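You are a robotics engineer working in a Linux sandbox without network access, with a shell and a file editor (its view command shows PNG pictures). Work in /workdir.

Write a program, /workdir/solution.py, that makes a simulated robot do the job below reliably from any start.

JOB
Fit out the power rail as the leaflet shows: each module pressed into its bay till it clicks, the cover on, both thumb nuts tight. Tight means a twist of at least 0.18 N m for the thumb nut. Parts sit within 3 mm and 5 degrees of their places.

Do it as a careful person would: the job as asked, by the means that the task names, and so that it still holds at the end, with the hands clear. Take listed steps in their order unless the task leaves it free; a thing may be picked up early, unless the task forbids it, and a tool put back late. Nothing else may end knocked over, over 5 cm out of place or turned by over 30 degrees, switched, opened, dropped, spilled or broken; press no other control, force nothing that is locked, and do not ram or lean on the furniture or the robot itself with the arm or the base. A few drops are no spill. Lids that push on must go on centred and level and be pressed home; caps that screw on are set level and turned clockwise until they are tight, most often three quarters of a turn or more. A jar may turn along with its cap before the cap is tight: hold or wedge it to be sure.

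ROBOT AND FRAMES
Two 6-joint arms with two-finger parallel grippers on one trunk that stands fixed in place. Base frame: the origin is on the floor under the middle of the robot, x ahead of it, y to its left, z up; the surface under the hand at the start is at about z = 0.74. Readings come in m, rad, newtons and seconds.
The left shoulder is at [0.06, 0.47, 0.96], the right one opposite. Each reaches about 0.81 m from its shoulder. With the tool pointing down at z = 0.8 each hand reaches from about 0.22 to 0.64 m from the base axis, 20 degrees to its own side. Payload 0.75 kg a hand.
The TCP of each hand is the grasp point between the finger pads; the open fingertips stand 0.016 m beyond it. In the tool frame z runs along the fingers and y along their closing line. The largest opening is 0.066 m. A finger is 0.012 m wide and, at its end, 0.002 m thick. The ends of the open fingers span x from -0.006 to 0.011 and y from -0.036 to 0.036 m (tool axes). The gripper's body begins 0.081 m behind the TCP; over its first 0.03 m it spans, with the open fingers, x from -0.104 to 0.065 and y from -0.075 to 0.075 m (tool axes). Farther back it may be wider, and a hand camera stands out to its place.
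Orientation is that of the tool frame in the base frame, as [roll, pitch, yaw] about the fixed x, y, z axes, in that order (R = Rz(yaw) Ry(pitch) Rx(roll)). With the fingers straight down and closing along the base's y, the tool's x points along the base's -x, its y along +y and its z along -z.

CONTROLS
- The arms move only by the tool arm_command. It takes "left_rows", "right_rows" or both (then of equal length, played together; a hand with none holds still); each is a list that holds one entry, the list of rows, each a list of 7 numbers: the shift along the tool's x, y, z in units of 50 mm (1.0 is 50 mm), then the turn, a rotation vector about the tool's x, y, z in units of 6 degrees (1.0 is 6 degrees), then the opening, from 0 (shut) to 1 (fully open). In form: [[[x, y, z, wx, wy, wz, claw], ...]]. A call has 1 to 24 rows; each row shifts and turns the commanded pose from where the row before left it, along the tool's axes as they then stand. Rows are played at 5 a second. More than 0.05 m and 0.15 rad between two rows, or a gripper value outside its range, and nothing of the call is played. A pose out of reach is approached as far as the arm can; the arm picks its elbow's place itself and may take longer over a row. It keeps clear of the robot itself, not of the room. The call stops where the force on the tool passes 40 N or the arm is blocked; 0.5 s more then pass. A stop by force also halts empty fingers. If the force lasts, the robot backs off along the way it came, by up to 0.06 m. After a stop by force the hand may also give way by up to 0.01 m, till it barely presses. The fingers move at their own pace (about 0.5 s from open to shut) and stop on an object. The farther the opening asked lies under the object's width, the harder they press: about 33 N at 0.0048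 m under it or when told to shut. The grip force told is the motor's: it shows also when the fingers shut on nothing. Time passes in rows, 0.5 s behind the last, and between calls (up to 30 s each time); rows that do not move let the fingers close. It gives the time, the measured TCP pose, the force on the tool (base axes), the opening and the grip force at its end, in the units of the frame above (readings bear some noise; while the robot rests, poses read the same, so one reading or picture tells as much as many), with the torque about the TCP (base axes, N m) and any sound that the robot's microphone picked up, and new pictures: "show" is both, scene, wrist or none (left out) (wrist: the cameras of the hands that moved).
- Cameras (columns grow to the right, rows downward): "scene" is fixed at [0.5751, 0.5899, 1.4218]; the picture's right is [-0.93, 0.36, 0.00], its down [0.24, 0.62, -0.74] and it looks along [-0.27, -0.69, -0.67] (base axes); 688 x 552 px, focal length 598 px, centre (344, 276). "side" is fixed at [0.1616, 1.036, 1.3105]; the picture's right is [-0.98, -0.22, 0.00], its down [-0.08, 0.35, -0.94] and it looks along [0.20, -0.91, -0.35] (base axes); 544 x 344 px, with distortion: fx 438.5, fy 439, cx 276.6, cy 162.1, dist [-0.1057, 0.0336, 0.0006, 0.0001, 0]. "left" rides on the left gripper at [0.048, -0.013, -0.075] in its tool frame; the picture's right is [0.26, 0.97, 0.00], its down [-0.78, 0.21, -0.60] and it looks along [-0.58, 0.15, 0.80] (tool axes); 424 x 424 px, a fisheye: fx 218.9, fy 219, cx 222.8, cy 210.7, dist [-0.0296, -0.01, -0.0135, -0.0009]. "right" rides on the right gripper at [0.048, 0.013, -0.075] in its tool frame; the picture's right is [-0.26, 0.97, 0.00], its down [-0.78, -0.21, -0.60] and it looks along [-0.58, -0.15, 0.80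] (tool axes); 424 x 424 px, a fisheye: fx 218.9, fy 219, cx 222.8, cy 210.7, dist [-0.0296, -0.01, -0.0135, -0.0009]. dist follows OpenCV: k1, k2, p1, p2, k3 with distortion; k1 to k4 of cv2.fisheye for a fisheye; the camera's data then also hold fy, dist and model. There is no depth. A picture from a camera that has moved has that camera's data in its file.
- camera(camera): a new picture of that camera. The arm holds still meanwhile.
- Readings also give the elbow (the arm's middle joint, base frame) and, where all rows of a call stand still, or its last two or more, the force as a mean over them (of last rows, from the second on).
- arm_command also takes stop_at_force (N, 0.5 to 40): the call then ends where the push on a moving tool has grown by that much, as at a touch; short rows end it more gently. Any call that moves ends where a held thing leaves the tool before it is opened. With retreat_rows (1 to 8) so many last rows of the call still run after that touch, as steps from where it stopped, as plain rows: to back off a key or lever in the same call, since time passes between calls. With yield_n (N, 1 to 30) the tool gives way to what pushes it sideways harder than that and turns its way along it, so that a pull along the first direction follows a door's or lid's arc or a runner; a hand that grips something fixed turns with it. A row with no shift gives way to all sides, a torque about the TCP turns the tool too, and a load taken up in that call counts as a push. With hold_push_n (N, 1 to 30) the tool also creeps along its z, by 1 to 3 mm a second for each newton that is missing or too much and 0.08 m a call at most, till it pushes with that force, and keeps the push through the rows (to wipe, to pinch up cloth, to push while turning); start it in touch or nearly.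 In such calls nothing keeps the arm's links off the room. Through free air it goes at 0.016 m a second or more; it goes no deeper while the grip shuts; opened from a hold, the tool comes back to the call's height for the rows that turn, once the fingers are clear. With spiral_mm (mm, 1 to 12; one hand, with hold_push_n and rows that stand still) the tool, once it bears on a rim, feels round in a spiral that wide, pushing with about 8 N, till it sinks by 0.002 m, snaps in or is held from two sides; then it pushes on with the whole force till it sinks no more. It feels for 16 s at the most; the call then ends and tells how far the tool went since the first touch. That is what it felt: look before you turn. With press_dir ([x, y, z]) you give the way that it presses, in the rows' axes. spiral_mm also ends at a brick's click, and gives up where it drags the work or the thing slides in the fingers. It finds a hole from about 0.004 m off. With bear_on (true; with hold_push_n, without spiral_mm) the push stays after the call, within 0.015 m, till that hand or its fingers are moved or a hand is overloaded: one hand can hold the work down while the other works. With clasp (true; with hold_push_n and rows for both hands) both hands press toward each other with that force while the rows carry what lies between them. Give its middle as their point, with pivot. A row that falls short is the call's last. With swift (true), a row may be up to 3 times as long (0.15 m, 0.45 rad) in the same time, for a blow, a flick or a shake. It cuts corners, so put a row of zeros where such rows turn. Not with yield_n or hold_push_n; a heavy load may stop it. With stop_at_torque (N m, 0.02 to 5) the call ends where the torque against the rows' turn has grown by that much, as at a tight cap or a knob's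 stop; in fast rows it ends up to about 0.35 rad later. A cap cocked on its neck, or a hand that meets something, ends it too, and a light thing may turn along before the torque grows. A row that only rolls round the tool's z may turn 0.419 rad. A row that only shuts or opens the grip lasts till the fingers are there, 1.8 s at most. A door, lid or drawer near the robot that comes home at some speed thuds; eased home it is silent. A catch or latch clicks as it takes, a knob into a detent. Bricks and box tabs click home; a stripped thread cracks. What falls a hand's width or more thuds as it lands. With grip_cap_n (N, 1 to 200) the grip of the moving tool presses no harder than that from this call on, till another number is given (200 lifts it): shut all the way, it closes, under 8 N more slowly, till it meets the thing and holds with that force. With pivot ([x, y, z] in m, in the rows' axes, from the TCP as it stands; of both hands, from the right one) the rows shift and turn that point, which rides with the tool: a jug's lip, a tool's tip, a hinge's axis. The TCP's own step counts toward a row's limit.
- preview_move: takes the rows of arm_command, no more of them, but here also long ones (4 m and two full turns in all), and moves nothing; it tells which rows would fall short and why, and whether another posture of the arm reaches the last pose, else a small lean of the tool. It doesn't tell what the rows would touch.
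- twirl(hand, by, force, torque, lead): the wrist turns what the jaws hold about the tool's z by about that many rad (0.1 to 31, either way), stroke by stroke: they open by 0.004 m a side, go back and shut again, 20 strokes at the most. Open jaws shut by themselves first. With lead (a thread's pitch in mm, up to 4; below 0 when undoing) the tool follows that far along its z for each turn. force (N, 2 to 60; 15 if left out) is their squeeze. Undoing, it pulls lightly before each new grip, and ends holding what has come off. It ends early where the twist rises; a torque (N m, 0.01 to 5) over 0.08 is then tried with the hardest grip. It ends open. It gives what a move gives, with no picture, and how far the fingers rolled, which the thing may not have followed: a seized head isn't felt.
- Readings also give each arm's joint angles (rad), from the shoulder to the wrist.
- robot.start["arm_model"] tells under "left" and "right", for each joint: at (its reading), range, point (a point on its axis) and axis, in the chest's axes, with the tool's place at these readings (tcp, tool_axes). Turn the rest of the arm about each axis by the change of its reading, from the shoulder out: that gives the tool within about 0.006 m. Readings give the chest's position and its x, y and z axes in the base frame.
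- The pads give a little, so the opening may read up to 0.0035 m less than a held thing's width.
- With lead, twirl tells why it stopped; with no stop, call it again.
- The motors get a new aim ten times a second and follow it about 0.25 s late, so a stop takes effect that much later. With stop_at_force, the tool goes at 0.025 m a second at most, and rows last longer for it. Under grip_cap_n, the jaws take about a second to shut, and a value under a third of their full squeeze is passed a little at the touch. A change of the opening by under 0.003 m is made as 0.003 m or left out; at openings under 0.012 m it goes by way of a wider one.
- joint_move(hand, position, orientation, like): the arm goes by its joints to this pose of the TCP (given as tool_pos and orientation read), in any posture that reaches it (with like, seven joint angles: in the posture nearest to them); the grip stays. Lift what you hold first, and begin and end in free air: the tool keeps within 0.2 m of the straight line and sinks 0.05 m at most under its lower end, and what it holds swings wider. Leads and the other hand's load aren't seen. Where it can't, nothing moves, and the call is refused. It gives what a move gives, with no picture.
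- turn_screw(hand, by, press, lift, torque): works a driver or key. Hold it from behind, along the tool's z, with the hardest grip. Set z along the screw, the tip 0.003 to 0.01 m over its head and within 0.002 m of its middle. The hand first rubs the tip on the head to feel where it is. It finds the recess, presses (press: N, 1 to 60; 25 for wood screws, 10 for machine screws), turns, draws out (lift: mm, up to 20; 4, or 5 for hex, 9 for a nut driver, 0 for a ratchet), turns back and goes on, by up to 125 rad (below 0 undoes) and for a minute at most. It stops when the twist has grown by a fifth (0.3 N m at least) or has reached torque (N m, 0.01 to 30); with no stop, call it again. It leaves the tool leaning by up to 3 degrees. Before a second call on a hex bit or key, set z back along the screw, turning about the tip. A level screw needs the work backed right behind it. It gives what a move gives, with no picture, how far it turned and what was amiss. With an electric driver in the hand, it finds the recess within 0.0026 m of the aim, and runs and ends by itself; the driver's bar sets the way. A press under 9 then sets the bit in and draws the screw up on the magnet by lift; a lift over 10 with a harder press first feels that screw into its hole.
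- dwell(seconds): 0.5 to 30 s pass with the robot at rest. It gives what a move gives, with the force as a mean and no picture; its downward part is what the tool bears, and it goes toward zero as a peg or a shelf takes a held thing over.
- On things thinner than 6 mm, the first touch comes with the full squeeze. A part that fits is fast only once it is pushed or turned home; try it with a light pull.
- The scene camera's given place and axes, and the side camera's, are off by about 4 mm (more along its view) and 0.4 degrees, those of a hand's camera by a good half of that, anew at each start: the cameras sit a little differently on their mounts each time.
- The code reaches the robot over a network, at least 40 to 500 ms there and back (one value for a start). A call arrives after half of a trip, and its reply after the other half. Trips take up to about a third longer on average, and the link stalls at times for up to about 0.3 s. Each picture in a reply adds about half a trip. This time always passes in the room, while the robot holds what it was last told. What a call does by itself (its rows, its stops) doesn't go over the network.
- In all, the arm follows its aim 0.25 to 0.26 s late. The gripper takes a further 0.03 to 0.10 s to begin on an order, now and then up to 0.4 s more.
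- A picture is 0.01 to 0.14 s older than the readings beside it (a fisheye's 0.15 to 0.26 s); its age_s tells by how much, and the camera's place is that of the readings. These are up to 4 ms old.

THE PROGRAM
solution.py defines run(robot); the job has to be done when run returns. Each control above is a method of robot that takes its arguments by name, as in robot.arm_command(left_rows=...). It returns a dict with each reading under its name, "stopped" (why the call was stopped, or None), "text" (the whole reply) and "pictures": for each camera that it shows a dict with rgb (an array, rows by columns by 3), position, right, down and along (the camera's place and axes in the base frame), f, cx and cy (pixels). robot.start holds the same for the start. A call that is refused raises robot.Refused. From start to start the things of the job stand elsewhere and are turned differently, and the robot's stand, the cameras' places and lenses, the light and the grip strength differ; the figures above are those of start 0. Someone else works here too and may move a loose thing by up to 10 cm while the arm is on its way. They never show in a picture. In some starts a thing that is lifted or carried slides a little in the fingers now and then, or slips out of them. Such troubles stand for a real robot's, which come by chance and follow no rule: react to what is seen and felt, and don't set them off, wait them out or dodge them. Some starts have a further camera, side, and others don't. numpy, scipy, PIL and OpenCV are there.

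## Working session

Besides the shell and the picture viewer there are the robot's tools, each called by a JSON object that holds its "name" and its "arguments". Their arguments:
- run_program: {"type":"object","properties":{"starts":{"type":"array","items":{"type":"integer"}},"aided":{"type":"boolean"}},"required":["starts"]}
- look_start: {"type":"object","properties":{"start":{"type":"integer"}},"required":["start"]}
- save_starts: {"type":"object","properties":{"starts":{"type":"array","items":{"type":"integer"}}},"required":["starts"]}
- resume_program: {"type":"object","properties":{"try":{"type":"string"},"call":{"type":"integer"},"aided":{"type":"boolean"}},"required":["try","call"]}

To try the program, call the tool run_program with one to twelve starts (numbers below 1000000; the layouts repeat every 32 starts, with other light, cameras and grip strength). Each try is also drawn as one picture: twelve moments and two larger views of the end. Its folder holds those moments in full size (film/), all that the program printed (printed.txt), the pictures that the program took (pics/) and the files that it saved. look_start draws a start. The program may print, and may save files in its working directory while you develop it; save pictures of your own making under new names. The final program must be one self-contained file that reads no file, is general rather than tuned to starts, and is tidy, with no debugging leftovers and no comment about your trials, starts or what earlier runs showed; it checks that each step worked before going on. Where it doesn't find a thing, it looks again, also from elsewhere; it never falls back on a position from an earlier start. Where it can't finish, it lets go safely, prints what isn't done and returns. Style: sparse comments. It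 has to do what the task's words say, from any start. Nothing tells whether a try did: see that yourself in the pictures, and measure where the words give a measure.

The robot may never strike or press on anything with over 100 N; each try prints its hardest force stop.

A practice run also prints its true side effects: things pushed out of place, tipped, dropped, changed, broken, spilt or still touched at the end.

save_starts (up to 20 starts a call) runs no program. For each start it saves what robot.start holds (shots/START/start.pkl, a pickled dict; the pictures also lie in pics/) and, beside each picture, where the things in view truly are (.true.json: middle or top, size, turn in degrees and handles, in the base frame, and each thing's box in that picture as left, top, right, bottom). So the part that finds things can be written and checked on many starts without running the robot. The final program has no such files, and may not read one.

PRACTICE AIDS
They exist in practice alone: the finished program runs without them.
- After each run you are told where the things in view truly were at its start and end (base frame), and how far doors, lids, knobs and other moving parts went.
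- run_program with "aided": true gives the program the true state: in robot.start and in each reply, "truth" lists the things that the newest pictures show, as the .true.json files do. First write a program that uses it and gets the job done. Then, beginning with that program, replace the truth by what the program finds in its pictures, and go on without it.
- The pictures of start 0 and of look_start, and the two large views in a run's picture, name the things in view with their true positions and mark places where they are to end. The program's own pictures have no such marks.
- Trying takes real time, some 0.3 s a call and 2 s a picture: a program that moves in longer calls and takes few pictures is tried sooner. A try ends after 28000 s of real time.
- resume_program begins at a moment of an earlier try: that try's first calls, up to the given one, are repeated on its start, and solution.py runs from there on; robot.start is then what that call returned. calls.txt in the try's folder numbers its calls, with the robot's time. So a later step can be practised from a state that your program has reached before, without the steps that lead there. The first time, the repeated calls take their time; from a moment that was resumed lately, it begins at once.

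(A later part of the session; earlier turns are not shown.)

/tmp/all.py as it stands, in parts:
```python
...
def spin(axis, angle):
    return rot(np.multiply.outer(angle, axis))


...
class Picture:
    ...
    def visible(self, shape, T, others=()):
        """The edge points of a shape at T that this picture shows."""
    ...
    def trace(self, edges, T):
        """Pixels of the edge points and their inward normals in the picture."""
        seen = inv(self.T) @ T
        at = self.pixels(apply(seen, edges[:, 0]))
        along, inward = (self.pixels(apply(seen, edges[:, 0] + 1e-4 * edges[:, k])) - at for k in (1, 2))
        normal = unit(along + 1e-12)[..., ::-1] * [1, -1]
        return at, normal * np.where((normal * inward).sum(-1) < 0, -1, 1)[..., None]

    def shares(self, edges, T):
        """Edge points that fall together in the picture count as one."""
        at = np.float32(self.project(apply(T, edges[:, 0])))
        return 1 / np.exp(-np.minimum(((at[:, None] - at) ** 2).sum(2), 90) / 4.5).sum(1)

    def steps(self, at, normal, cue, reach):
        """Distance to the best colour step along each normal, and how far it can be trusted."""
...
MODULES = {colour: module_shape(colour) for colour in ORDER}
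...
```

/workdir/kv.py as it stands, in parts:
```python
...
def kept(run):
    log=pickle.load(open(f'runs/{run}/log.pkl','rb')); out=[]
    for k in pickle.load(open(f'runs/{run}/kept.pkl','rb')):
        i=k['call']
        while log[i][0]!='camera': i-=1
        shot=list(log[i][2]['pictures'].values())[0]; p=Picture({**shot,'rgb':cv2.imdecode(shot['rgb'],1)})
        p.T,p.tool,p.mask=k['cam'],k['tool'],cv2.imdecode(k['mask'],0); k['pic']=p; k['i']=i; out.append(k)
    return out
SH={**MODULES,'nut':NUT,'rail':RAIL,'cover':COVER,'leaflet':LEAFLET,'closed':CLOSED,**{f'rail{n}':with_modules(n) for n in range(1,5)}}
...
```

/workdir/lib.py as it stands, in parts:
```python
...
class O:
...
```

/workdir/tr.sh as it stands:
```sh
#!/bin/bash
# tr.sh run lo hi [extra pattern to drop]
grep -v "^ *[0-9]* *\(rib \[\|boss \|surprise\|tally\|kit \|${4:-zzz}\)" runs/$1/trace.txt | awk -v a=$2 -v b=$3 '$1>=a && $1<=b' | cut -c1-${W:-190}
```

View /workdir/v/a.png

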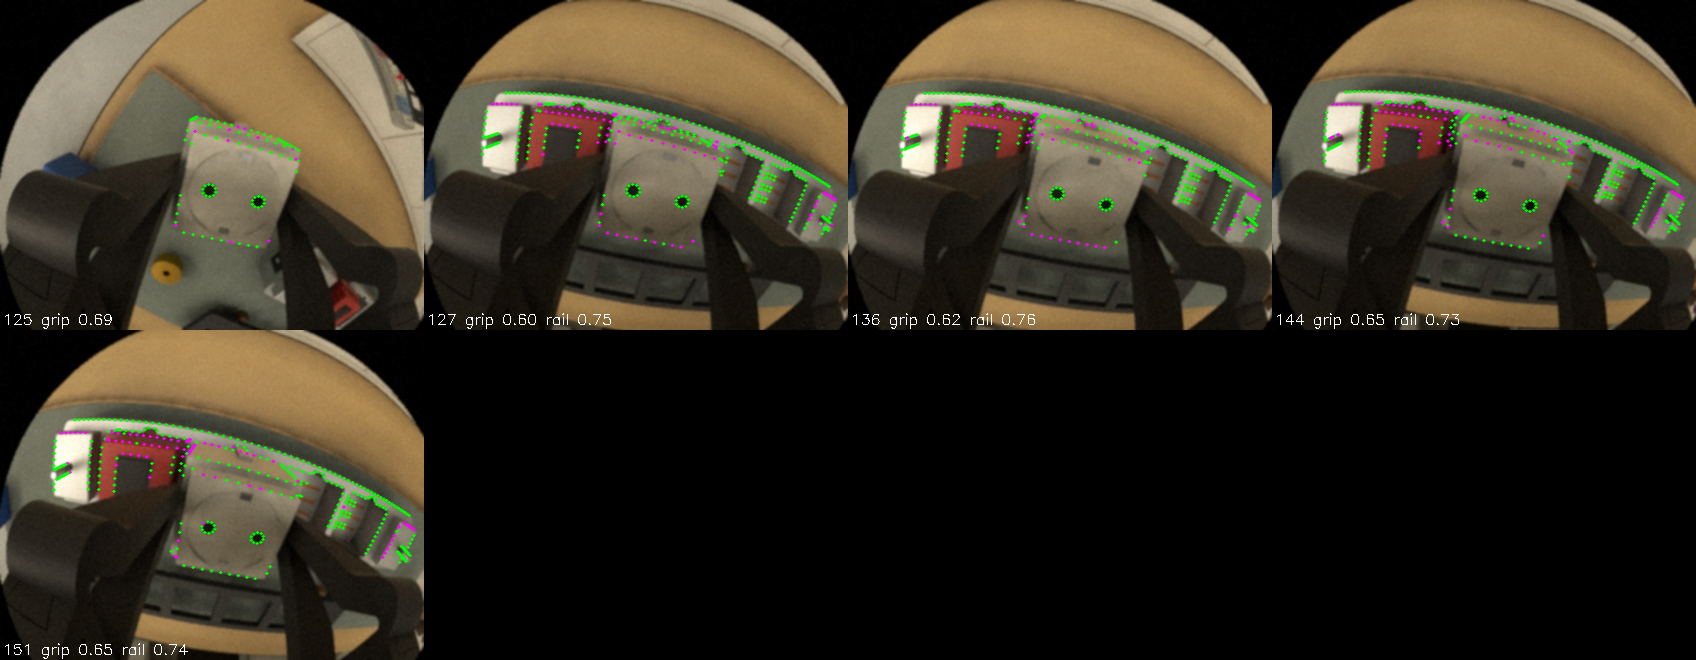

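```bash
cd /workdir && n=$(grep "CHECKPOINT done6" runs/028_start91/trace.txt | awk '{print $1}'); grep "TROUBLE\|CHECK" runs/028_start91/trace.txt | head -14 | tr '\n' ';'; echo; W=150 ./tr.sh 028_start91 $n $((n+75)) "rail from\|lift" | head -60; python3 kv.py 028_start91 $n $((n+75)) 0.8
```

```text
  29 CHECKPOINT survey;  61 CHECKPOINT done1; 115 CHECKPOINT done2; 126 TROUBLE the white module slipped out; 144 TROUBLE the white module slipped out; 184 CHECKPOINT done3; 277 CHECKPOINT done4; 301 CHECKPOINT done5; 329 TROUBLE the thumb nut slipped out; 353 TROUBLE the thumb nut slipped out; 405 TROUBLE no hand can press there; 467 TROUBLE the thumb nut cannot be taken; 763 CHECKPOINT done6; 797 TROUBLE the thumb nut cannot be taken;
 763 CHECKPOINT done6
 765 sight thumb nut 0.27 36.66 contrast 0.00 (543.2 -465.1 758.3 tilt 94.4 yaw -179.8) moved [4.67 2.77 4.65]
 765 SEEK thumb nut
 767 thumb nut candidate [485.2 -536.8 760.0] 1 0.67 21.99 0.39 (486.0 -539.9 748.5 tilt 12.0 yaw 42.4)
 767 thumb nut candidate [448.8 -240.8 760.0] 1 0.50 11.62 0.18 (452.6 -237.3 757.8 tilt 135.2 yaw -90.7)
 767 thumb nut candidate [545.1 -448.7 760.0] 1 0.54 19.17 0.23 (542.1 -455.7 766.9 tilt 97.6 yaw -86.5)
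 767 thumb nut candidate [620.7 -212.6 760.0] 1 0.27 1.56 -0.11 (600.2 -205.3 748.5 tilt 40.9 yaw 42.3)
 769 sight thumb nut 0.53 37.78 contrast 0.27 (545.9 -451.4 777.4 tilt 89.4 yaw -2.1) moved [3.82 4.30 10.5]
 769 plan thumb nut right 3.19 lean 52.50 closing [0.00 1.00 0.00] rests 3542
 772 sight thumb nut 0.42 41.35 contrast 0.02 (545.8 -446.0 767.7 tilt 44.4 yaw 140.7) moved [-0.18 5.41 -9.72]
 772 SEEK thumb nut
 774 thumb nut candidate [481.2 -540.8 760.0] 1 0.67 21.25 0.38 (484.2 -543.3 746.9 tilt 13.8 yaw -79.8)
 774 thumb nut candidate [612.7 -188.6 760.0] 1 0.51 4.23 -0.05 (599.4 -186.7 754.7 tilt 55.0 yaw -43.8)
 774 thumb nut candidate [444.8 -236.8 760.0] 1 0.47 11.67 0.21 (452.5 -228.6 755.6 tilt 44.5 yaw 177.6)
 774 thumb nut candidate [565.1 -448.6 760.0] 1 0.55 18.62 0.25 (567.2 -453.1 765.1 tilt 96.0 yaw 168.5)
 776 sight thumb nut 0.54 38.82 contrast 0.25 (557.8 -451.0 773.7 tilt 89.0 yaw 94.2) moved [-9.43 2.06 8.56]
 776 plan thumb nut right 3.20 lean 52.50 closing [0.00 1.00 0.00] rests 3542
 779 sight thumb nut 0.42 41.65 contrast -0.00 (563.9 -445.5 767.1 tilt 43.0 yaw -18.1) moved [6.11 5.52 -6.59]
 779 SEEK thumb nut
 781 thumb nut candidate [481.2 -540.8 760.0] 1 0.67 20.77 0.37 (481.4 -544.0 747.6 tilt 14.1 yaw 39.1)
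 781 thumb nut candidate [608.7 -176.6 760.0] 1 0.29 9.57 0.06 (603.1 -173.2 763.6 tilt 56.9 yaw 90.9)
 781 thumb nut candidate [569.1 -448.6 760.0] 1 0.54 19.16 0.25 (564.7 -452.8 764.9 tilt 96.1 yaw 68.3)
 781 thumb nut candidate [497.1 -448.8 760.0] 1 0.53 18.94 0.22 (497.1 -452.7 756.0 tilt 92.8 yaw -13.3)
 783 sight thumb nut 0.52 39.34 contrast 0.26 (556.7 -450.3 773.7 tilt 87.6 yaw 0.5) moved [-8.01 2.54 8.85]
 783 plan thumb nut right 3.28 lean 52.50 closing [0.00 1.00 0.00] rests 3542
 786 sight thumb nut 0.44 40.87 contrast -0.00 (562.9 -445.2 766.6 tilt 43.6 yaw 161.0) moved [6.23 5.07 -7.10]
 786 SEEK thumb nut
 788 thumb nut candidate [481.2 -540.8 760.0] 1 0.67 20.89 0.37 (482.2 -543.5 747.5 tilt 12.9 yaw 109.5)
 788 thumb nut candidate [612.7 -180.6 760.0] 1 0.29 9.54 0.01 (611.3 -184.1 753.5 tilt 55.9 yaw -59.4)
 788 thumb nut candidate [569.1 -448.6 760.0] 1 0.56 19.03 0.25 (571.0 -452.8 765.0 tilt 96.7 yaw -178.5)
 788 thumb nut candidate [497.1 -448.8 760.0] 1 0.50 19.38 0.22 (495.3 -450.1 762.3 tilt 82.8 yaw -180.0)
 790 sight thumb nut 0.54 36.26 contrast 0.26 (566.8 -451.2 765.4 tilt 93.7 yaw 179.4) moved [-4.22 1.55 0.37]
 790 plan thumb nut right 4.01 lean 52.50 closing [0.00 1.00 0.00] rests 3542
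 793 sight thumb nut 0.44 56.18 contrast 0.21 (568.1 -458.7 758.7 tilt 32.0 yaw 143.0) moved [1.26 -7.46 -6.68]
 793 SEEK thumb nut
 795 thumb nut candidate [477.2 -536.8 760.0] 1 0.62 17.83 0.38 (478.9 -540.2 751.8 tilt 14.4 yaw 144.7)
 795 thumb nut candidate [440.8 -240.8 760.0] 1 0.49 11.15 0.20 (438.8 -236.2 756.2 tilt 134.3 yaw 106.9)
 795 thumb nut candidate [608.7 -188.6 760.0] 1 0.30 9.88 0.20 (602.4 -189.1 762.7 tilt 60.2 yaw 93.7)
 795 thumb nut candidate [565.1 -448.6 760.0] 1 0.48 19.12 0.23 (568.8 -452.4 767.0 tilt 97.2 yaw 3.3)
 797 sight thumb nut 0.58 35.70 contrast 0.26 (568.5 -451.5 765.4 tilt 94.2 yaw 6.8) moved [-0.36 0.89 -1.56]
 797 TROUBLE the thumb nut cannot be taken
 804 sight thumb nut 0.51 38.39 contrast 0.26 (558.8 -447.4 758.6 tilt 76.4 yaw 2.5) moved [-9.66 4.13 0.79]
 804 plan thumb nut right 1.49 lean 37.50 closing [0.00 1.00 0.00] rests 3540
 808 sight thumb nut 0.59 45.09 contrast 0.23 (561.0 -456.5 753.5 tilt 140.1 yaw -45.0) moved [2.18 -9.15 -5.07]
 808 plan thumb nut right 4.68 lean 120.00 closing [0.00 1.00 0.00] rests 3540
 811 sight thumb nut 0.62 39.59 contrast 0.22 (560.7 -453.5 745.6 tilt 122.1 yaw -0.9) moved [-0.34 3.06 -7.89]
 811 plan thumb nut left inf lean 172.50 closing [0.00 1.00 0.00] rests 3540
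 811 fingertips right 1.00 0.00 0.00
 811 DRAG thumb nut [560.7 -453.5 757.6] [-17.5 30.3 0.00] [0.00 0.00 0.00 0.00 0.00 0.00 0.00 0.00 0.00 0.00 0.00 0.00]
 815    dragged [-14.9 8.68 -8.27 -1.09 0.28 -1.42] [11.3 -9.90 3.80]
 819 sight thumb nut 0.46 39.26 contrast 0.25 (538.9 -455.1 753.7 tilt 74.5 yaw -179.0) moved [-6.94 -10.3 8.09]
 819 SEEK thumb nut
 821 thumb nut candidate [481.2 -540.8 760.0] 1 0.66 21.06 0.37 (484.1 -544.4 748.4 tilt 16.8 yaw 40.3)
 821 thumb nut candidate [612.7 -184.6 760.0] 1 0.30 9.53 0.02 (613.1 -186.2 756.8 tilt 54.9 yaw -64.7)
 821 thumb nut candidate [565.1 -448.6 760.0] 1 0.57 19.09 0.26 (570.1 -452.8 770.7 tilt 95.9 yaw -162.1)
 821 thumb nut candidate [444.8 -236.8 760.0] 1 0.48 12.09 0.22 (452.1 -232.8 759.7 tilt 45.4 yaw 134.3)
 823 sight thumb nut 0.51 37.30 contrast 0.26 (562.1 -447.7 773.0 tilt 82.9 yaw -17.2) moved [-8.01 5.10 2.38]
 823 plan thumb nut right 3.43 lean 52.50 closing [0.00 1.00 0.00] rests 3540
 826 sight thumb nut 0.44 41.75 contrast 0.01 (567.2 -444.3 766.4 tilt 44.3 yaw 163.2) moved [5.07 3.48 -6.64]
 826 SEEK thumb nut
```

View /workdir/v/a.png

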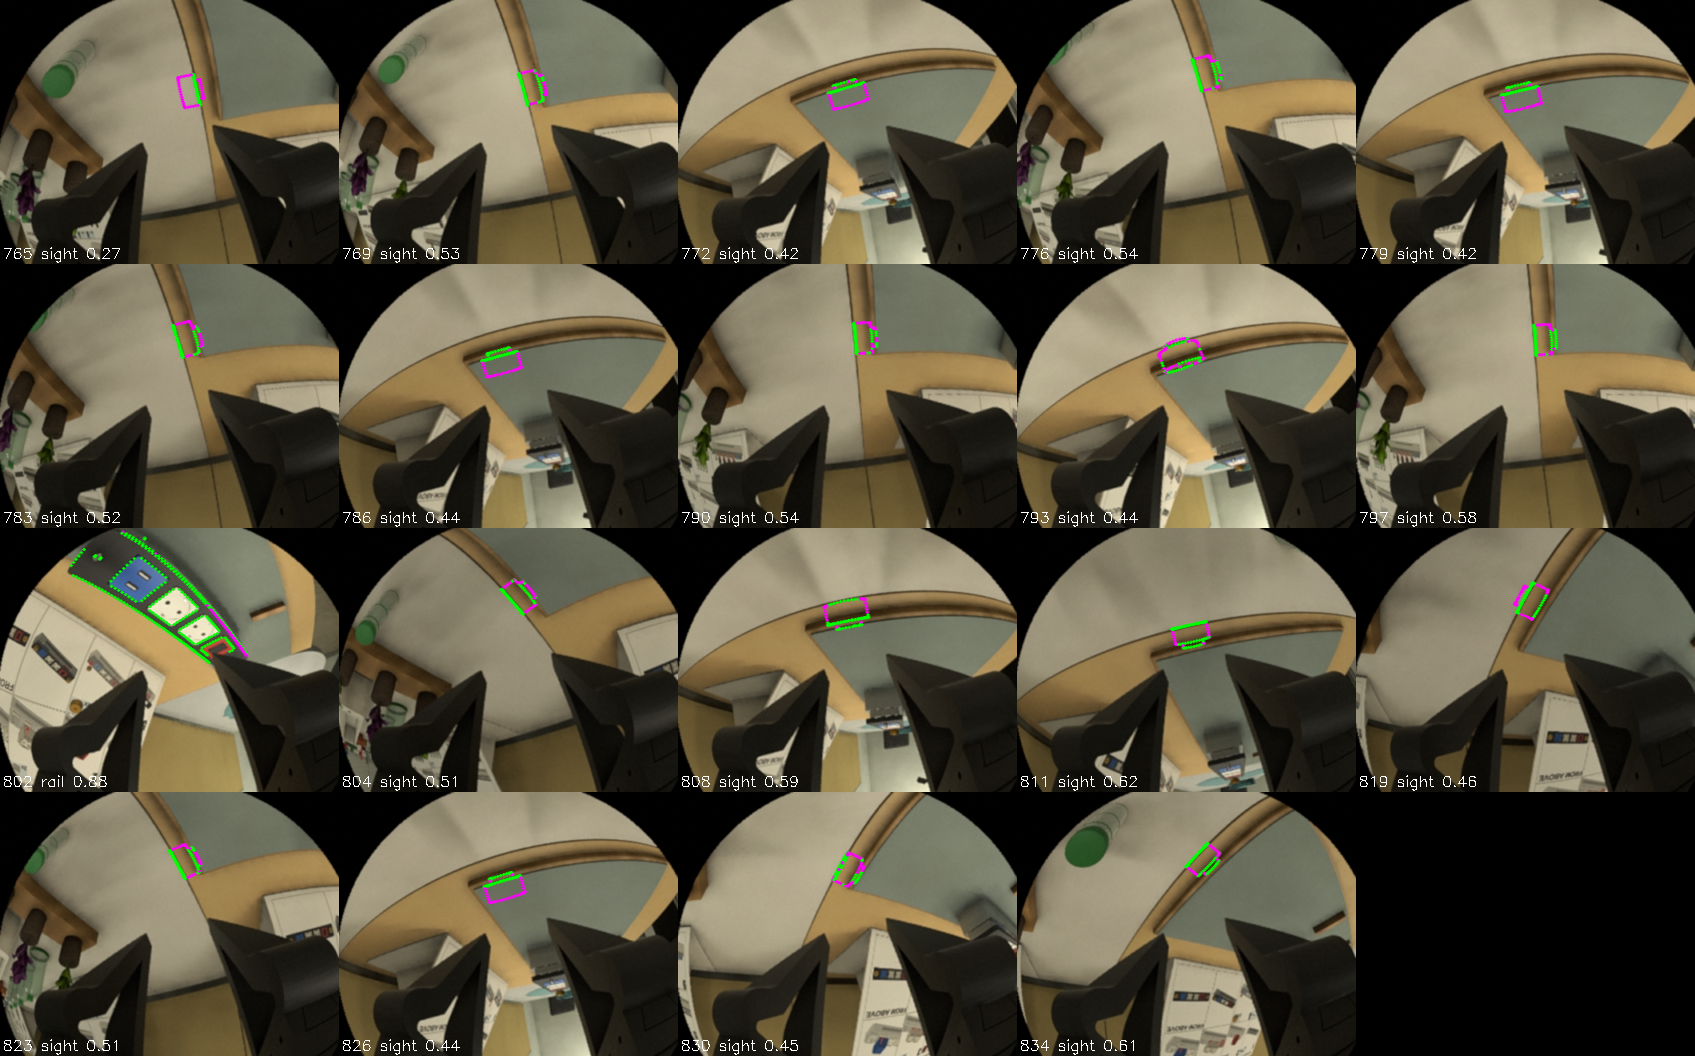

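```bash
cd /workdir && W=150 ./tr.sh 028_start91 302 420 "rail from\|lift\|feel\|at grasp" | grep -v "candidate.* 0\.[0-4][0-9] [0-9.]* [-0-9.]* (" | head -64; grep -h "sight thumb" runs/02[578]*/trace.txt | awk '$5>0.6 {print $8}' | sort -n | awk '{a[NR]=$1} END{print NR, a[1],a[2],a[3],a[4],a[5],a[6],a[8],a[10],a[12],a[15],a[20],a[int(NR/2)]}'
```

```text
 304 sight thumb nut 0.73 50.64 contrast 0.69 (377.1 167.2 749.5 tilt 12.6 yaw -13.1) moved [-0.51 -0.84 -1.23]
 304 plan thumb nut left 0.35 lean 37.50 closing [0.00 1.00 0.00] rests 2232
 307 sight thumb nut 0.74 49.84 contrast 0.94 (376.1 169.2 749.3 tilt 15.7 yaw -25.5) moved [-0.98 2.00 -0.23]
 312 gap 24.60 [1.21 -0.84 -0.68 0.02 -0.14 -0.13] [6.12 -5.52 -0.13]
 314 grip 0.58 0.66 40.99 [0.94 -0.12 -1.59 -0.02 0.07 -0.02] [-0.81 0.25 0.33 0.06 -3.91 0.05] gap 24.60
 314 next inf 4.11
 317 put down (427.2 127.1 759.9 tilt 0.3 yaw -129.9) [-0.02 -0.03 -1.22 0.10 0.19 -0.06] [-4.20 7.20 3.00]
 320 plan thumb nut left 0.11 lean 37.50 closing [0.00 1.00 0.00] rests 2232
 323 sight thumb nut 0.78 44.35 contrast 0.24 (428.2 127.8 758.8 tilt 2.5 yaw -129.9) moved [0.97 0.66 -1.12]
 326 gap 24.60 [0.54 -1.91 -0.30 -0.15 -0.16 0.04] [-4.94 7.91 2.35]
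 328 grip 0.76 0.77 38.98 [-0.97 -0.03 -0.03 0.03 -0.10 0.02] [0.20 0.15 1.05 -0.00 2.64 -0.00] gap 24.60
 328 next 0.00 3.11
 328 first arc -100.00 30.00 lean 37.59
 329   STOP stopped in row 8 (left hand): the held thing left the tool; the commanded pose is now the measured one
 329 TROUBLE the thumb nut slipped out
 339 sight thumb nut 0.00 70.67 contrast 0.00 (468.4 76.1 761.9 tilt 162.8 yaw -105.4) moved [-3.73 1.54 1.37]
 339 SEEK thumb nut
 341 thumb nut candidate [404.2 99.1 760.0] 1 0.82 22.69 0.92 (404.3 100.4 755.1 tilt 5.3 yaw -5.4)
 343 sight thumb nut 0.69 67.59 contrast 0.90 (403.6 98.3 753.1 tilt 178.0 yaw 160.8) moved [-0.64 -2.03 -1.99]
 343 plan thumb nut left 4.62 lean 142.50 closing [0.00 1.00 0.00] rests 3720
 346 sight thumb nut 0.56 68.05 contrast 0.95 (402.0 100.2 754.3 tilt 178.4 yaw -137.2) moved [-1.62 1.91 1.16]
 350 gap 25.00 [0.16 -0.57 -0.77 0.02 0.02 0.00] [-3.11 2.34 2.96]
 352 grip 0.48 0.51 62.36 [-0.17 -0.15 0.87 -0.03 -0.33 -0.02] [0.55 0.11 -0.60 0.02 -2.80 0.01] gap 25.00
 352 next inf 4.11
 353   STOP stopped in row 10 (left hand): the held thing left the tool; the commanded pose is now the measured one
 353   TEXT heard: thud
 353 TROUBLE the thumb nut slipped out
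 362 sight thumb nut 0.44 39.46 contrast 0.00 (391.2 61.3 767.1 tilt 68.1 yaw 78.5) moved [-12.7 2.93 4.92]
 362 SEEK thumb nut
 364 thumb nut candidate [412.8 -228.9 760.0] 1 0.50 10.09 0.25 (411.7 -229.8 758.7 tilt 141.0 yaw 58.6)
 367 sight thumb nut 0.55 32.82 contrast 0.29 (417.9 -232.9 746.3 tilt 89.6 yaw 2.1) moved [6.24 -3.02 -12.4]
 367 plan thumb nut left inf lean 172.50 closing [0.00 1.00 0.00] rests 3720
 367 fingertips right 1.23 0.00 -10.00
 367 DRAG thumb nut [417.9 -232.9 759.3] [-0.00 -35.0 0.00] [1.00 0.59 0.00 0.00 0.00 0.29 0.36 0.22 0.00 0.00 0.00 0.41]
 370    dragged [-1.31 -36.1 -5.75 0.20 0.15 -0.18] [1.50 0.60 0.80]
 375 sight thumb nut 0.16 52.13 contrast -0.21 (405.3 -263.2 747.6 tilt 12.6 yaw -139.1) moved [-11.3 5.81 1.25]
 375 SEEK thumb nut
 377 thumb nut candidate [505.3 -572.7 760.0] 1 0.51 10.84 0.36 (505.5 -572.7 765.4 tilt 34.9 yaw 98.0)
 379 sight thumb nut 0.43 37.90 contrast 1.62 (505.2 -587.0 764.5 tilt 93.7 yaw 34.6) moved [-0.30 -14.2 -0.84]
 381 thumb nut candidate [505.3 -572.7 760.0] 1 0.50 10.78 0.39 (508.1 -576.3 760.4 tilt 38.9 yaw -94.5)
 381 thumb nut candidate [420.5 -40.9 760.0] 2 0.51 22.15 0.22 (413.4 -27.8 748.9 tilt 141.4 yaw -167.1)
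 383 sight thumb nut 0.68 33.08 contrast 0.26 (416.5 -24.1 734.8 tilt 70.2 yaw -176.9) moved [3.10 3.75 -14.1]
 383 plan thumb nut left inf lean 172.50 closing [0.00 1.00 0.00] rests 3720
 383 fingertips right 1.01 150.00 5.00
 383 DRAG thumb nut [416.5 -24.1 748.8] [-35.0 0.00 0.00] [0.88 0.08 0.00 0.00 0.00 0.00 0.21 0.42 0.35 0.29 0.41 0.95]
 386    dragged [-21.9 -1.36 -0.75 0.90 -1.38 -0.16] [13.0 10.4 7.00]
 390 sight thumb nut 0.45 34.12 contrast -0.01 (405.5 -20.9 727.2 tilt 32.5 yaw 73.8) moved [10.9 4.56 -7.61]
 390 SEEK thumb nut
 392 thumb nut candidate [480.8 -256.8 760.0] 1 0.65 19.37 0.94 (486.4 -254.7 764.6 tilt 3.1 yaw -116.8)
 392 thumb nut candidate [424.8 -232.9 760.0] 1 0.53 15.72 0.29 (421.0 -236.7 759.8 tilt 58.9 yaw -179.0)
 394 sight thumb nut 0.50 36.46 contrast 0.32 (424.5 -235.2 762.8 tilt 108.8 yaw -177.4) moved [3.58 1.52 3.08]
 394 plan thumb nut left inf lean 172.50 closing [0.00 1.00 0.00] rests 3720
 394 fingertips right 0.00 0.00 0.00
 394 DRAG thumb nut [424.5 -235.2 776.8] [17.5 30.3 0.00] [1.00 0.59 0.00 0.00 0.00 0.45 0.64 0.35 0.00 0.00 0.00 0.41]
 397    dragged [16.4 30.2 -2.44 -0.25 0.20 0.28] [-5.50 -4.20 0.70]
 401 sight thumb nut 0.27 36.76 contrast 0.02 (436.5 -214.6 762.7 tilt 55.3 yaw -131.6) moved [-4.42 -9.63 -0.17]
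 401 SEEK thumb nut
 403 thumb nut candidate [484.8 -264.8 760.0] 1 0.51 21.57 0.94 (494.5 -256.6 759.4 tilt 21.3 yaw 118.4)
 405 sight thumb nut 0.59 32.87 contrast 0.27 (415.5 -30.7 739.6 tilt 72.7 yaw -175.3) moved [6.94 0.84 -13.4]
 405 plan thumb nut left inf lean 172.50 closing [0.00 1.00 0.00] rests 3720
 405 TROUBLE no hand can press there
 412 sight thumb nut 0.43 42.55 contrast 0.33 (416.7 -41.1 741.0 tilt 97.5 yaw 75.7) moved [1.20 -10.3 1.36]
 412 SEEK thumb nut
 416 sight thumb nut 0.46 34.04 contrast 0.25 (415.0 -233.4 746.6 tilt 114.3 yaw 49.2) moved [2.85 7.81 -6.25]
111 0.22 0.23 0.23 0.24 0.24 0.26 0.26 0.41 0.49 0.63 0.73 0.94
```

```bash
cd /workdir && cat > t.py <<'E'
from kv import *
import scipy.linalg
rows=[]
for run in sorted(glob.glob('runs/02[578]_*')):
    run=os.path.basename(run)
    for k in kept(run):
        if k['tag']!='sight': continue
        p,T=k['pic'],k['T']; o=[O(SH[n],T) for n,T in k['others'] if n in SH]
        e=p.visible(SH[k['kind']],T,o)
        if len(e)<3: continue
        at,n=p.trace(e,T); d,tr=p.steps(at,n,e[:,3],1.5); ag=tr*np.exp(-.5*(d/.6)**2); w=p.shares(e,T)
        ways=spin(Z,np.arange(6)*math.pi/6)[:,:2,0]; m=(ways@n.T)**4*w
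        rows.append((run,k['i'],k['kind'],w@ag/(w.sum()+4),((m@ag)/(m.sum(1)+1)).min()))
for kind in ('nut','mod','cover'):
    r=[x for x in rows if (x[2]==kind or kind=='mod' and x[2] in MODULES) and x[3]>.44]
    a=[x for x in r if not (x[0]=='028_start91' and x[1]>360) and not (x[0]=='028_start66' and x[1]>160)]
    print(kind,len(a),[f'{x[0][-2:]}:{x[1]} {x[3]:.2f}/{x[4]:.2f}' for x in sorted(a,key=lambda x:x[4])[:16]])
    print('   lost', [f'{x[1]} {x[3]:.2f}/{x[4]:.2f}' for x in sorted([x for x in r if x not in a],key=lambda x:-x[4])[:14]])
E
python3 t.py;  W=150 ./tr.sh 028_start72 225 640 "rail from\|lift\|feel\|at grasp\|stroke\|   at \|nut 0.[5-9][0-9] [0-9.]* \[\| rail 0.[6-9]\|  cover\|  start\|push\|twists" | grep -A200 "CHECKPOINT done4" | head -70
```

```text
nut 107 ['72:413 0.49/0.10', '72:404 0.45/0.21', '72:756 0.53/0.26', '72:760 0.59/0.37', '72:487 0.47/0.38', '69:254 0.66/0.43', '91:346 0.56/0.52', '72:367 0.56/0.53', '77:416 0.57/0.55', '69:568 0.65/0.55', '72:317 0.62/0.56', '86:293 0.67/0.57', '72:776 0.63/0.58', '74:496 0.69/0.58', '88:312 0.71/0.58', '91:343 0.68/0.60']
   lost ['475 0.74/0.75', '478 0.78/0.71', '444 0.68/0.69', '438 0.70/0.63', '441 0.64/0.60', '383 0.67/0.42', '367 0.56/0.39', '405 0.58/0.35', '416 0.46/0.23', '790 0.54/0.13', '869 0.60/0.13', '946 0.52/0.12', '421 0.44/0.12', '426 0.45/0.11']
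mod 210 ['66:33 0.49/0.28', '66:29 0.55/0.29', '91:64 0.56/0.40', '71:202 0.61/0.55', '35:88 0.69/0.56', '71:206 0.75/0.57', '65:117 0.67/0.58', '69:109 0.71/0.59', '76:124 0.70/0.59', '71:155 0.71/0.61', '69:192 0.70/0.61', '82:63 0.71/0.62', '91:85 0.73/0.63', '91:151 0.73/0.63', '71:135 0.74/0.63', '71:199 0.68/0.64']
   lost ['223 0.80/0.78', '208 0.63/0.56', '172 0.57/0.55', '178 0.55/0.53', '201 0.56/0.51', '230 0.57/0.50', '233 0.62/0.46', '251 0.56/0.44', '166 0.51/0.43', '258 0.45/0.41', '185 0.58/0.40', '194 0.51/0.39', '241 0.49/0.33', '247 0.45/0.29']
cover 40 ['77:371 0.67/0.57', '76:212 0.69/0.61', '76:234 0.76/0.63', '85:243 0.77/0.68', '82:211 0.71/0.68', '78:212 0.78/0.69', '82:206 0.71/0.70', '77:374 0.72/0.70', '35:256 0.83/0.70', '91:283 0.73/0.70', '72:272 0.73/0.71', '72:284 0.74/0.71', '72:267 0.75/0.72', '72:287 0.75/0.73', '75:221 0.77/0.73', '71:366 0.76/0.73']
   lost []
 264 CHECKPOINT done4
 267 sight cover 0.75 127.84 contrast 1.00 (390.1 77.4 764.7 tilt 0.4 yaw -90.5) moved [1.70 -1.06 -0.66]
 267 cover plan right 1.02 0.00
 272 sight cover 0.73 244.46 contrast 1.00 (387.4 -159.3 765.6 tilt 0.3 yaw 89.8) moved [-0.49 1.93 0.92]
 275 gap 44.50 [-0.34 -0.38 0.06 0.15 -0.03 0.38] [1.23 0.86 7.05]
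 276   STOP stopped in row 4 (right hand): the held thing left the tool; the commanded pose is now the measured one
 276 TROUBLE the cover slipped out
 284 sight cover 0.74 158.54 contrast 1.00 (387.0 -163.4 765.7 tilt 0.7 yaw 90.2) moved [0.62 -1.77 -1.43]
 284 cover plan right 1.03 0.00
 287 sight cover 0.75 247.86 contrast 1.00 (386.4 -163.5 765.9 tilt 0.2 yaw 90.2) moved [-0.62 -0.05 0.23]
 290 gap 44.50 [-0.65 0.07 0.48 0.22 -0.01 -0.26] [-2.18 -1.51 2.90]
 292 grip 0.76 0.76 189.29 [-0.59 -0.48 -0.12 0.38 1.22 -0.13] [0.01 0.02 -0.04 -0.00 0.12 -0.00] gap 44.50
 294 grip 0.64 0.64 189.16 [-0.04 0.25 -0.11 -0.08 0.53 -0.02] [0.01 0.01 -0.04 -0.01 0.09 -0.01] gap 44.50
 299 grip 0.71 0.71 189.31 [-0.10 -0.03 0.07 -0.06 0.11 -0.07] [-0.00 -0.00 -0.02 -0.01 0.05 -0.01] gap 44.50
 299    heights [59.7 61.6]
 301 grip 0.71 0.71 189.14 [0.11 0.07 -0.11 0.11 -0.20 0.10] [-0.02 -0.10 0.05 0.02 -0.09 0.01] gap 44.50
 301    heights [59.6 61.6]
 304 grip 0.64 0.64 189.09 [0.01 -0.07 -0.01 0.01 -0.02 0.01] [0.01 0.01 -0.01 -0.00 0.01 0.00] gap 44.50
 308 grip 0.66 0.66 189.14 [0.05 0.06 -0.03 -0.02 0.05 -0.00] [0.01 0.01 -0.02 0.00 0.03 0.00] gap 44.50
 308    heights [56.5 56.8]
 315 cover seat 0.65 233.58 [-0.38 -0.08 -0.50 -0.39 -0.60 0.59]
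 315 CHECKPOINT done5
 317 sight thumb nut 0.64 46.93 contrast 0.68 (330.3 152.5 747.5 tilt 89.3 yaw 82.9) moved [1.15 -3.57 -1.25]
 317 plan thumb nut left 1.11 lean 37.50 closing [0.00 1.00 0.00] rests 3840
 321 sight thumb nut 0.71 62.89 contrast 1.18 (329.0 155.9 750.0 tilt 90.4 yaw 109.8) moved [-1.34 3.44 2.51]
 326 gap 17.90 [0.64 -1.87 16.6 -0.09 -0.46 -0.34] [-2.38 3.95 9.02]
 328 plan thumb nut left 0.31 lean 37.50 closing [0.00 1.00 0.00] rests 3840
 331 sight thumb nut 0.75 61.97 contrast 1.30 (329.6 153.6 749.8 tilt 91.1 yaw 130.6) moved [0.69 -2.38 -0.16]
 336 gap 19.40 [2.03 -2.20 15.3 0.00 -0.54 -0.21] [-2.57 3.16 10.7]
 338 plan thumb nut left 0.45 lean 37.50 closing [0.00 1.00 0.00] rests 3840
 341 sight thumb nut 0.70 63.62 contrast 1.13 (328.9 151.2 750.6 tilt 90.0 yaw 87.7) moved [-0.73 -2.33 0.76]
 346 gap 18.80 [0.70 -0.93 14.9 0.34 -0.58 -0.10] [-3.18 3.76 10.3]
 348 plan thumb nut left 0.85 lean 37.50 closing [0.00 1.00 0.00] rests 3840
 351 sight thumb nut 0.75 63.91 contrast 1.14 (329.6 149.8 750.1 tilt 91.7 yaw 144.1) moved [0.68 -1.43 -0.45]
 356 gap 17.10 [2.35 0.43 16.9 0.61 -0.79 0.06] [-1.44 4.50 7.34]
 358 TROUBLE the thumb nut cannot be taken
 367 sight thumb nut 0.57 38.17 contrast 0.85 (329.8 144.4 753.0 tilt 90.2 yaw 95.9) moved [0.19 -5.45 2.84]
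 367 plan thumb nut left 1.40 lean 37.50 closing [0.00 1.00 0.00] rests 3840
 371 sight thumb nut 0.74 64.15 contrast 1.20 (329.2 143.1 750.2 tilt 89.0 yaw 50.5) moved [-0.59 -1.27 -2.78]
 376 gap 18.40 [3.91 -1.42 15.6 0.09 -0.93 -0.31] [-1.82 3.45 10.3]
 378 plan thumb nut left 1.61 lean 37.50 closing [0.00 1.00 0.00] rests 3840
 381 sight thumb nut 0.64 63.19 contrast 1.07 (328.9 141.4 750.2 tilt 91.2 yaw 134.1) moved [-0.33 -1.66 -0.01]
 386 gap 23.00 [4.16 4.05 11.3 0.15 0.30 0.86] [-1.11 2.92 3.77]
 388 grip 0.58 0.58 51.56 [-1.10 -0.32 0.57 -0.08 -0.01 -0.06] [-0.28 0.06 0.24 0.01 -1.33 0.00] gap 22.80
 388 next 0.00 4.08
 388 first arc -145.00 65.00 lean 37.79
 391 grip 0.52 0.67 49.93 [0.47 0.72 -1.29 0.11 0.06 0.08] [1.95 -0.36 -1.70 -0.03 9.71 -0.02] gap 21.90
 395   STOP stopped in row 2 (left hand): the force on the tool passed its limit at 40 N (the readings are from after the stop); the commanded pose is
 395 TROUBLE the thumb nut slipped out
 404 sight thumb nut 0.45 37.87 contrast 0.08 (506.7 88.7 813.9 tilt 59.9 yaw 9.1) moved [1.82 4.30 -1.12]
 404 SEEK thumb nut
 406 thumb nut candidate [334.5 131.4 760.0] 1 0.25 17.64 0.25 (336.1 130.3 763.3 tilt 77.4 yaw 178.5)
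 406 thumb nut candidate [613.4 -137.7 760.0] 1 0.30 7.74 0.02 (610.9 -140.8 759.6 tilt 131.5 yaw 160.8)
 406 thumb nut candidate [551.0 246.5 760.0] 1 0.27 10.84 0.27 (551.8 251.8 760.8 tilt 44.7 yaw 98.4)
 406 thumb nut candidate [402.2 59.1 760.0] 1 0.59 18.00 0.21 (404.3 62.3 746.0 tilt 80.7 yaw -139.0)
 406 thumb nut candidate [338.5 127.4 794.0] 1 0.36 18.48 0.25 (341.9 115.4 792.3 tilt 80.4 yaw 13.6)
 406 thumb nut candidate [581.5 -113.6 794.0] 1 0.35 8.06 0.08 (576.0 -118.6 797.2 tilt 131.8 yaw -138.6)
 406 thumb nut candidate [526.9 214.6 794.0] 1 0.29 15.20 0.14 (522.4 220.5 792.6 tilt 44.9 yaw -171.8)
 406 thumb nut candidate [302.9 223.5 794.0] 1 0.27 14.36 0.02 (313.6 216.0 798.4 tilt 134.6 yaw 71.5)
 408 sight thumb nut 0.28 35.47 contrast -0.09 (338.6 108.2 790.2 tilt 70.9 yaw -142.7) moved [-3.29 -7.28 -2.15]
 410 thumb nut candidate [401.5 -132.9 760.0] 1 0.47 11.39 0.26 (408.9 -138.2 759.3 tilt 37.5 yaw -10.4)
 410 thumb nut candidate [402.2 59.1 760.0] 2 0.46 42.50 0.24 (407.8 55.1 749.9 tilt 66.4 yaw 74.4)
 410 thumb nut candidate [334.5 131.4 760.0] 1 0.26 16.52 0.25 (336.4 126.1 766.0 tilt 76.5 yaw -88.8)
 410 thumb nut candidate [613.4 -137.7 760.0] 2 0.34 19.26 0.10 (620.6 -142.2 764.0 tilt 54.1 yaw -86.1)
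 413 sight thumb nut 0.51 37.56 contrast 0.28 (401.1 -140.3 761.3 tilt 74.9 yaw -36.5) moved [-7.71 -2.08 1.95]
 413 plan thumb nut left inf lean 172.50 closing [0.00 1.00 0.00] rests 3840
 413 fingertips right 0.00 0.00 0.00
 413 DRAG thumb nut [401.1 -140.3 775.3] [-17.5 -30.3 0.00] [0.24 0.21 0.00 0.00 0.00 0.59 1.00 0.41 0.00 0.00 0.00 0.14]
 416    dragged [-21.9 -34.4 -19.3 -1.57 1.77 0.33] [5.40 5.00 -2.60]
 421 sight thumb nut 0.28 36.58 contrast 0.05 (379.4 -166.1 766.1 tilt 127.7 yaw -17.4) moved [0.19 8.58 4.85]
```

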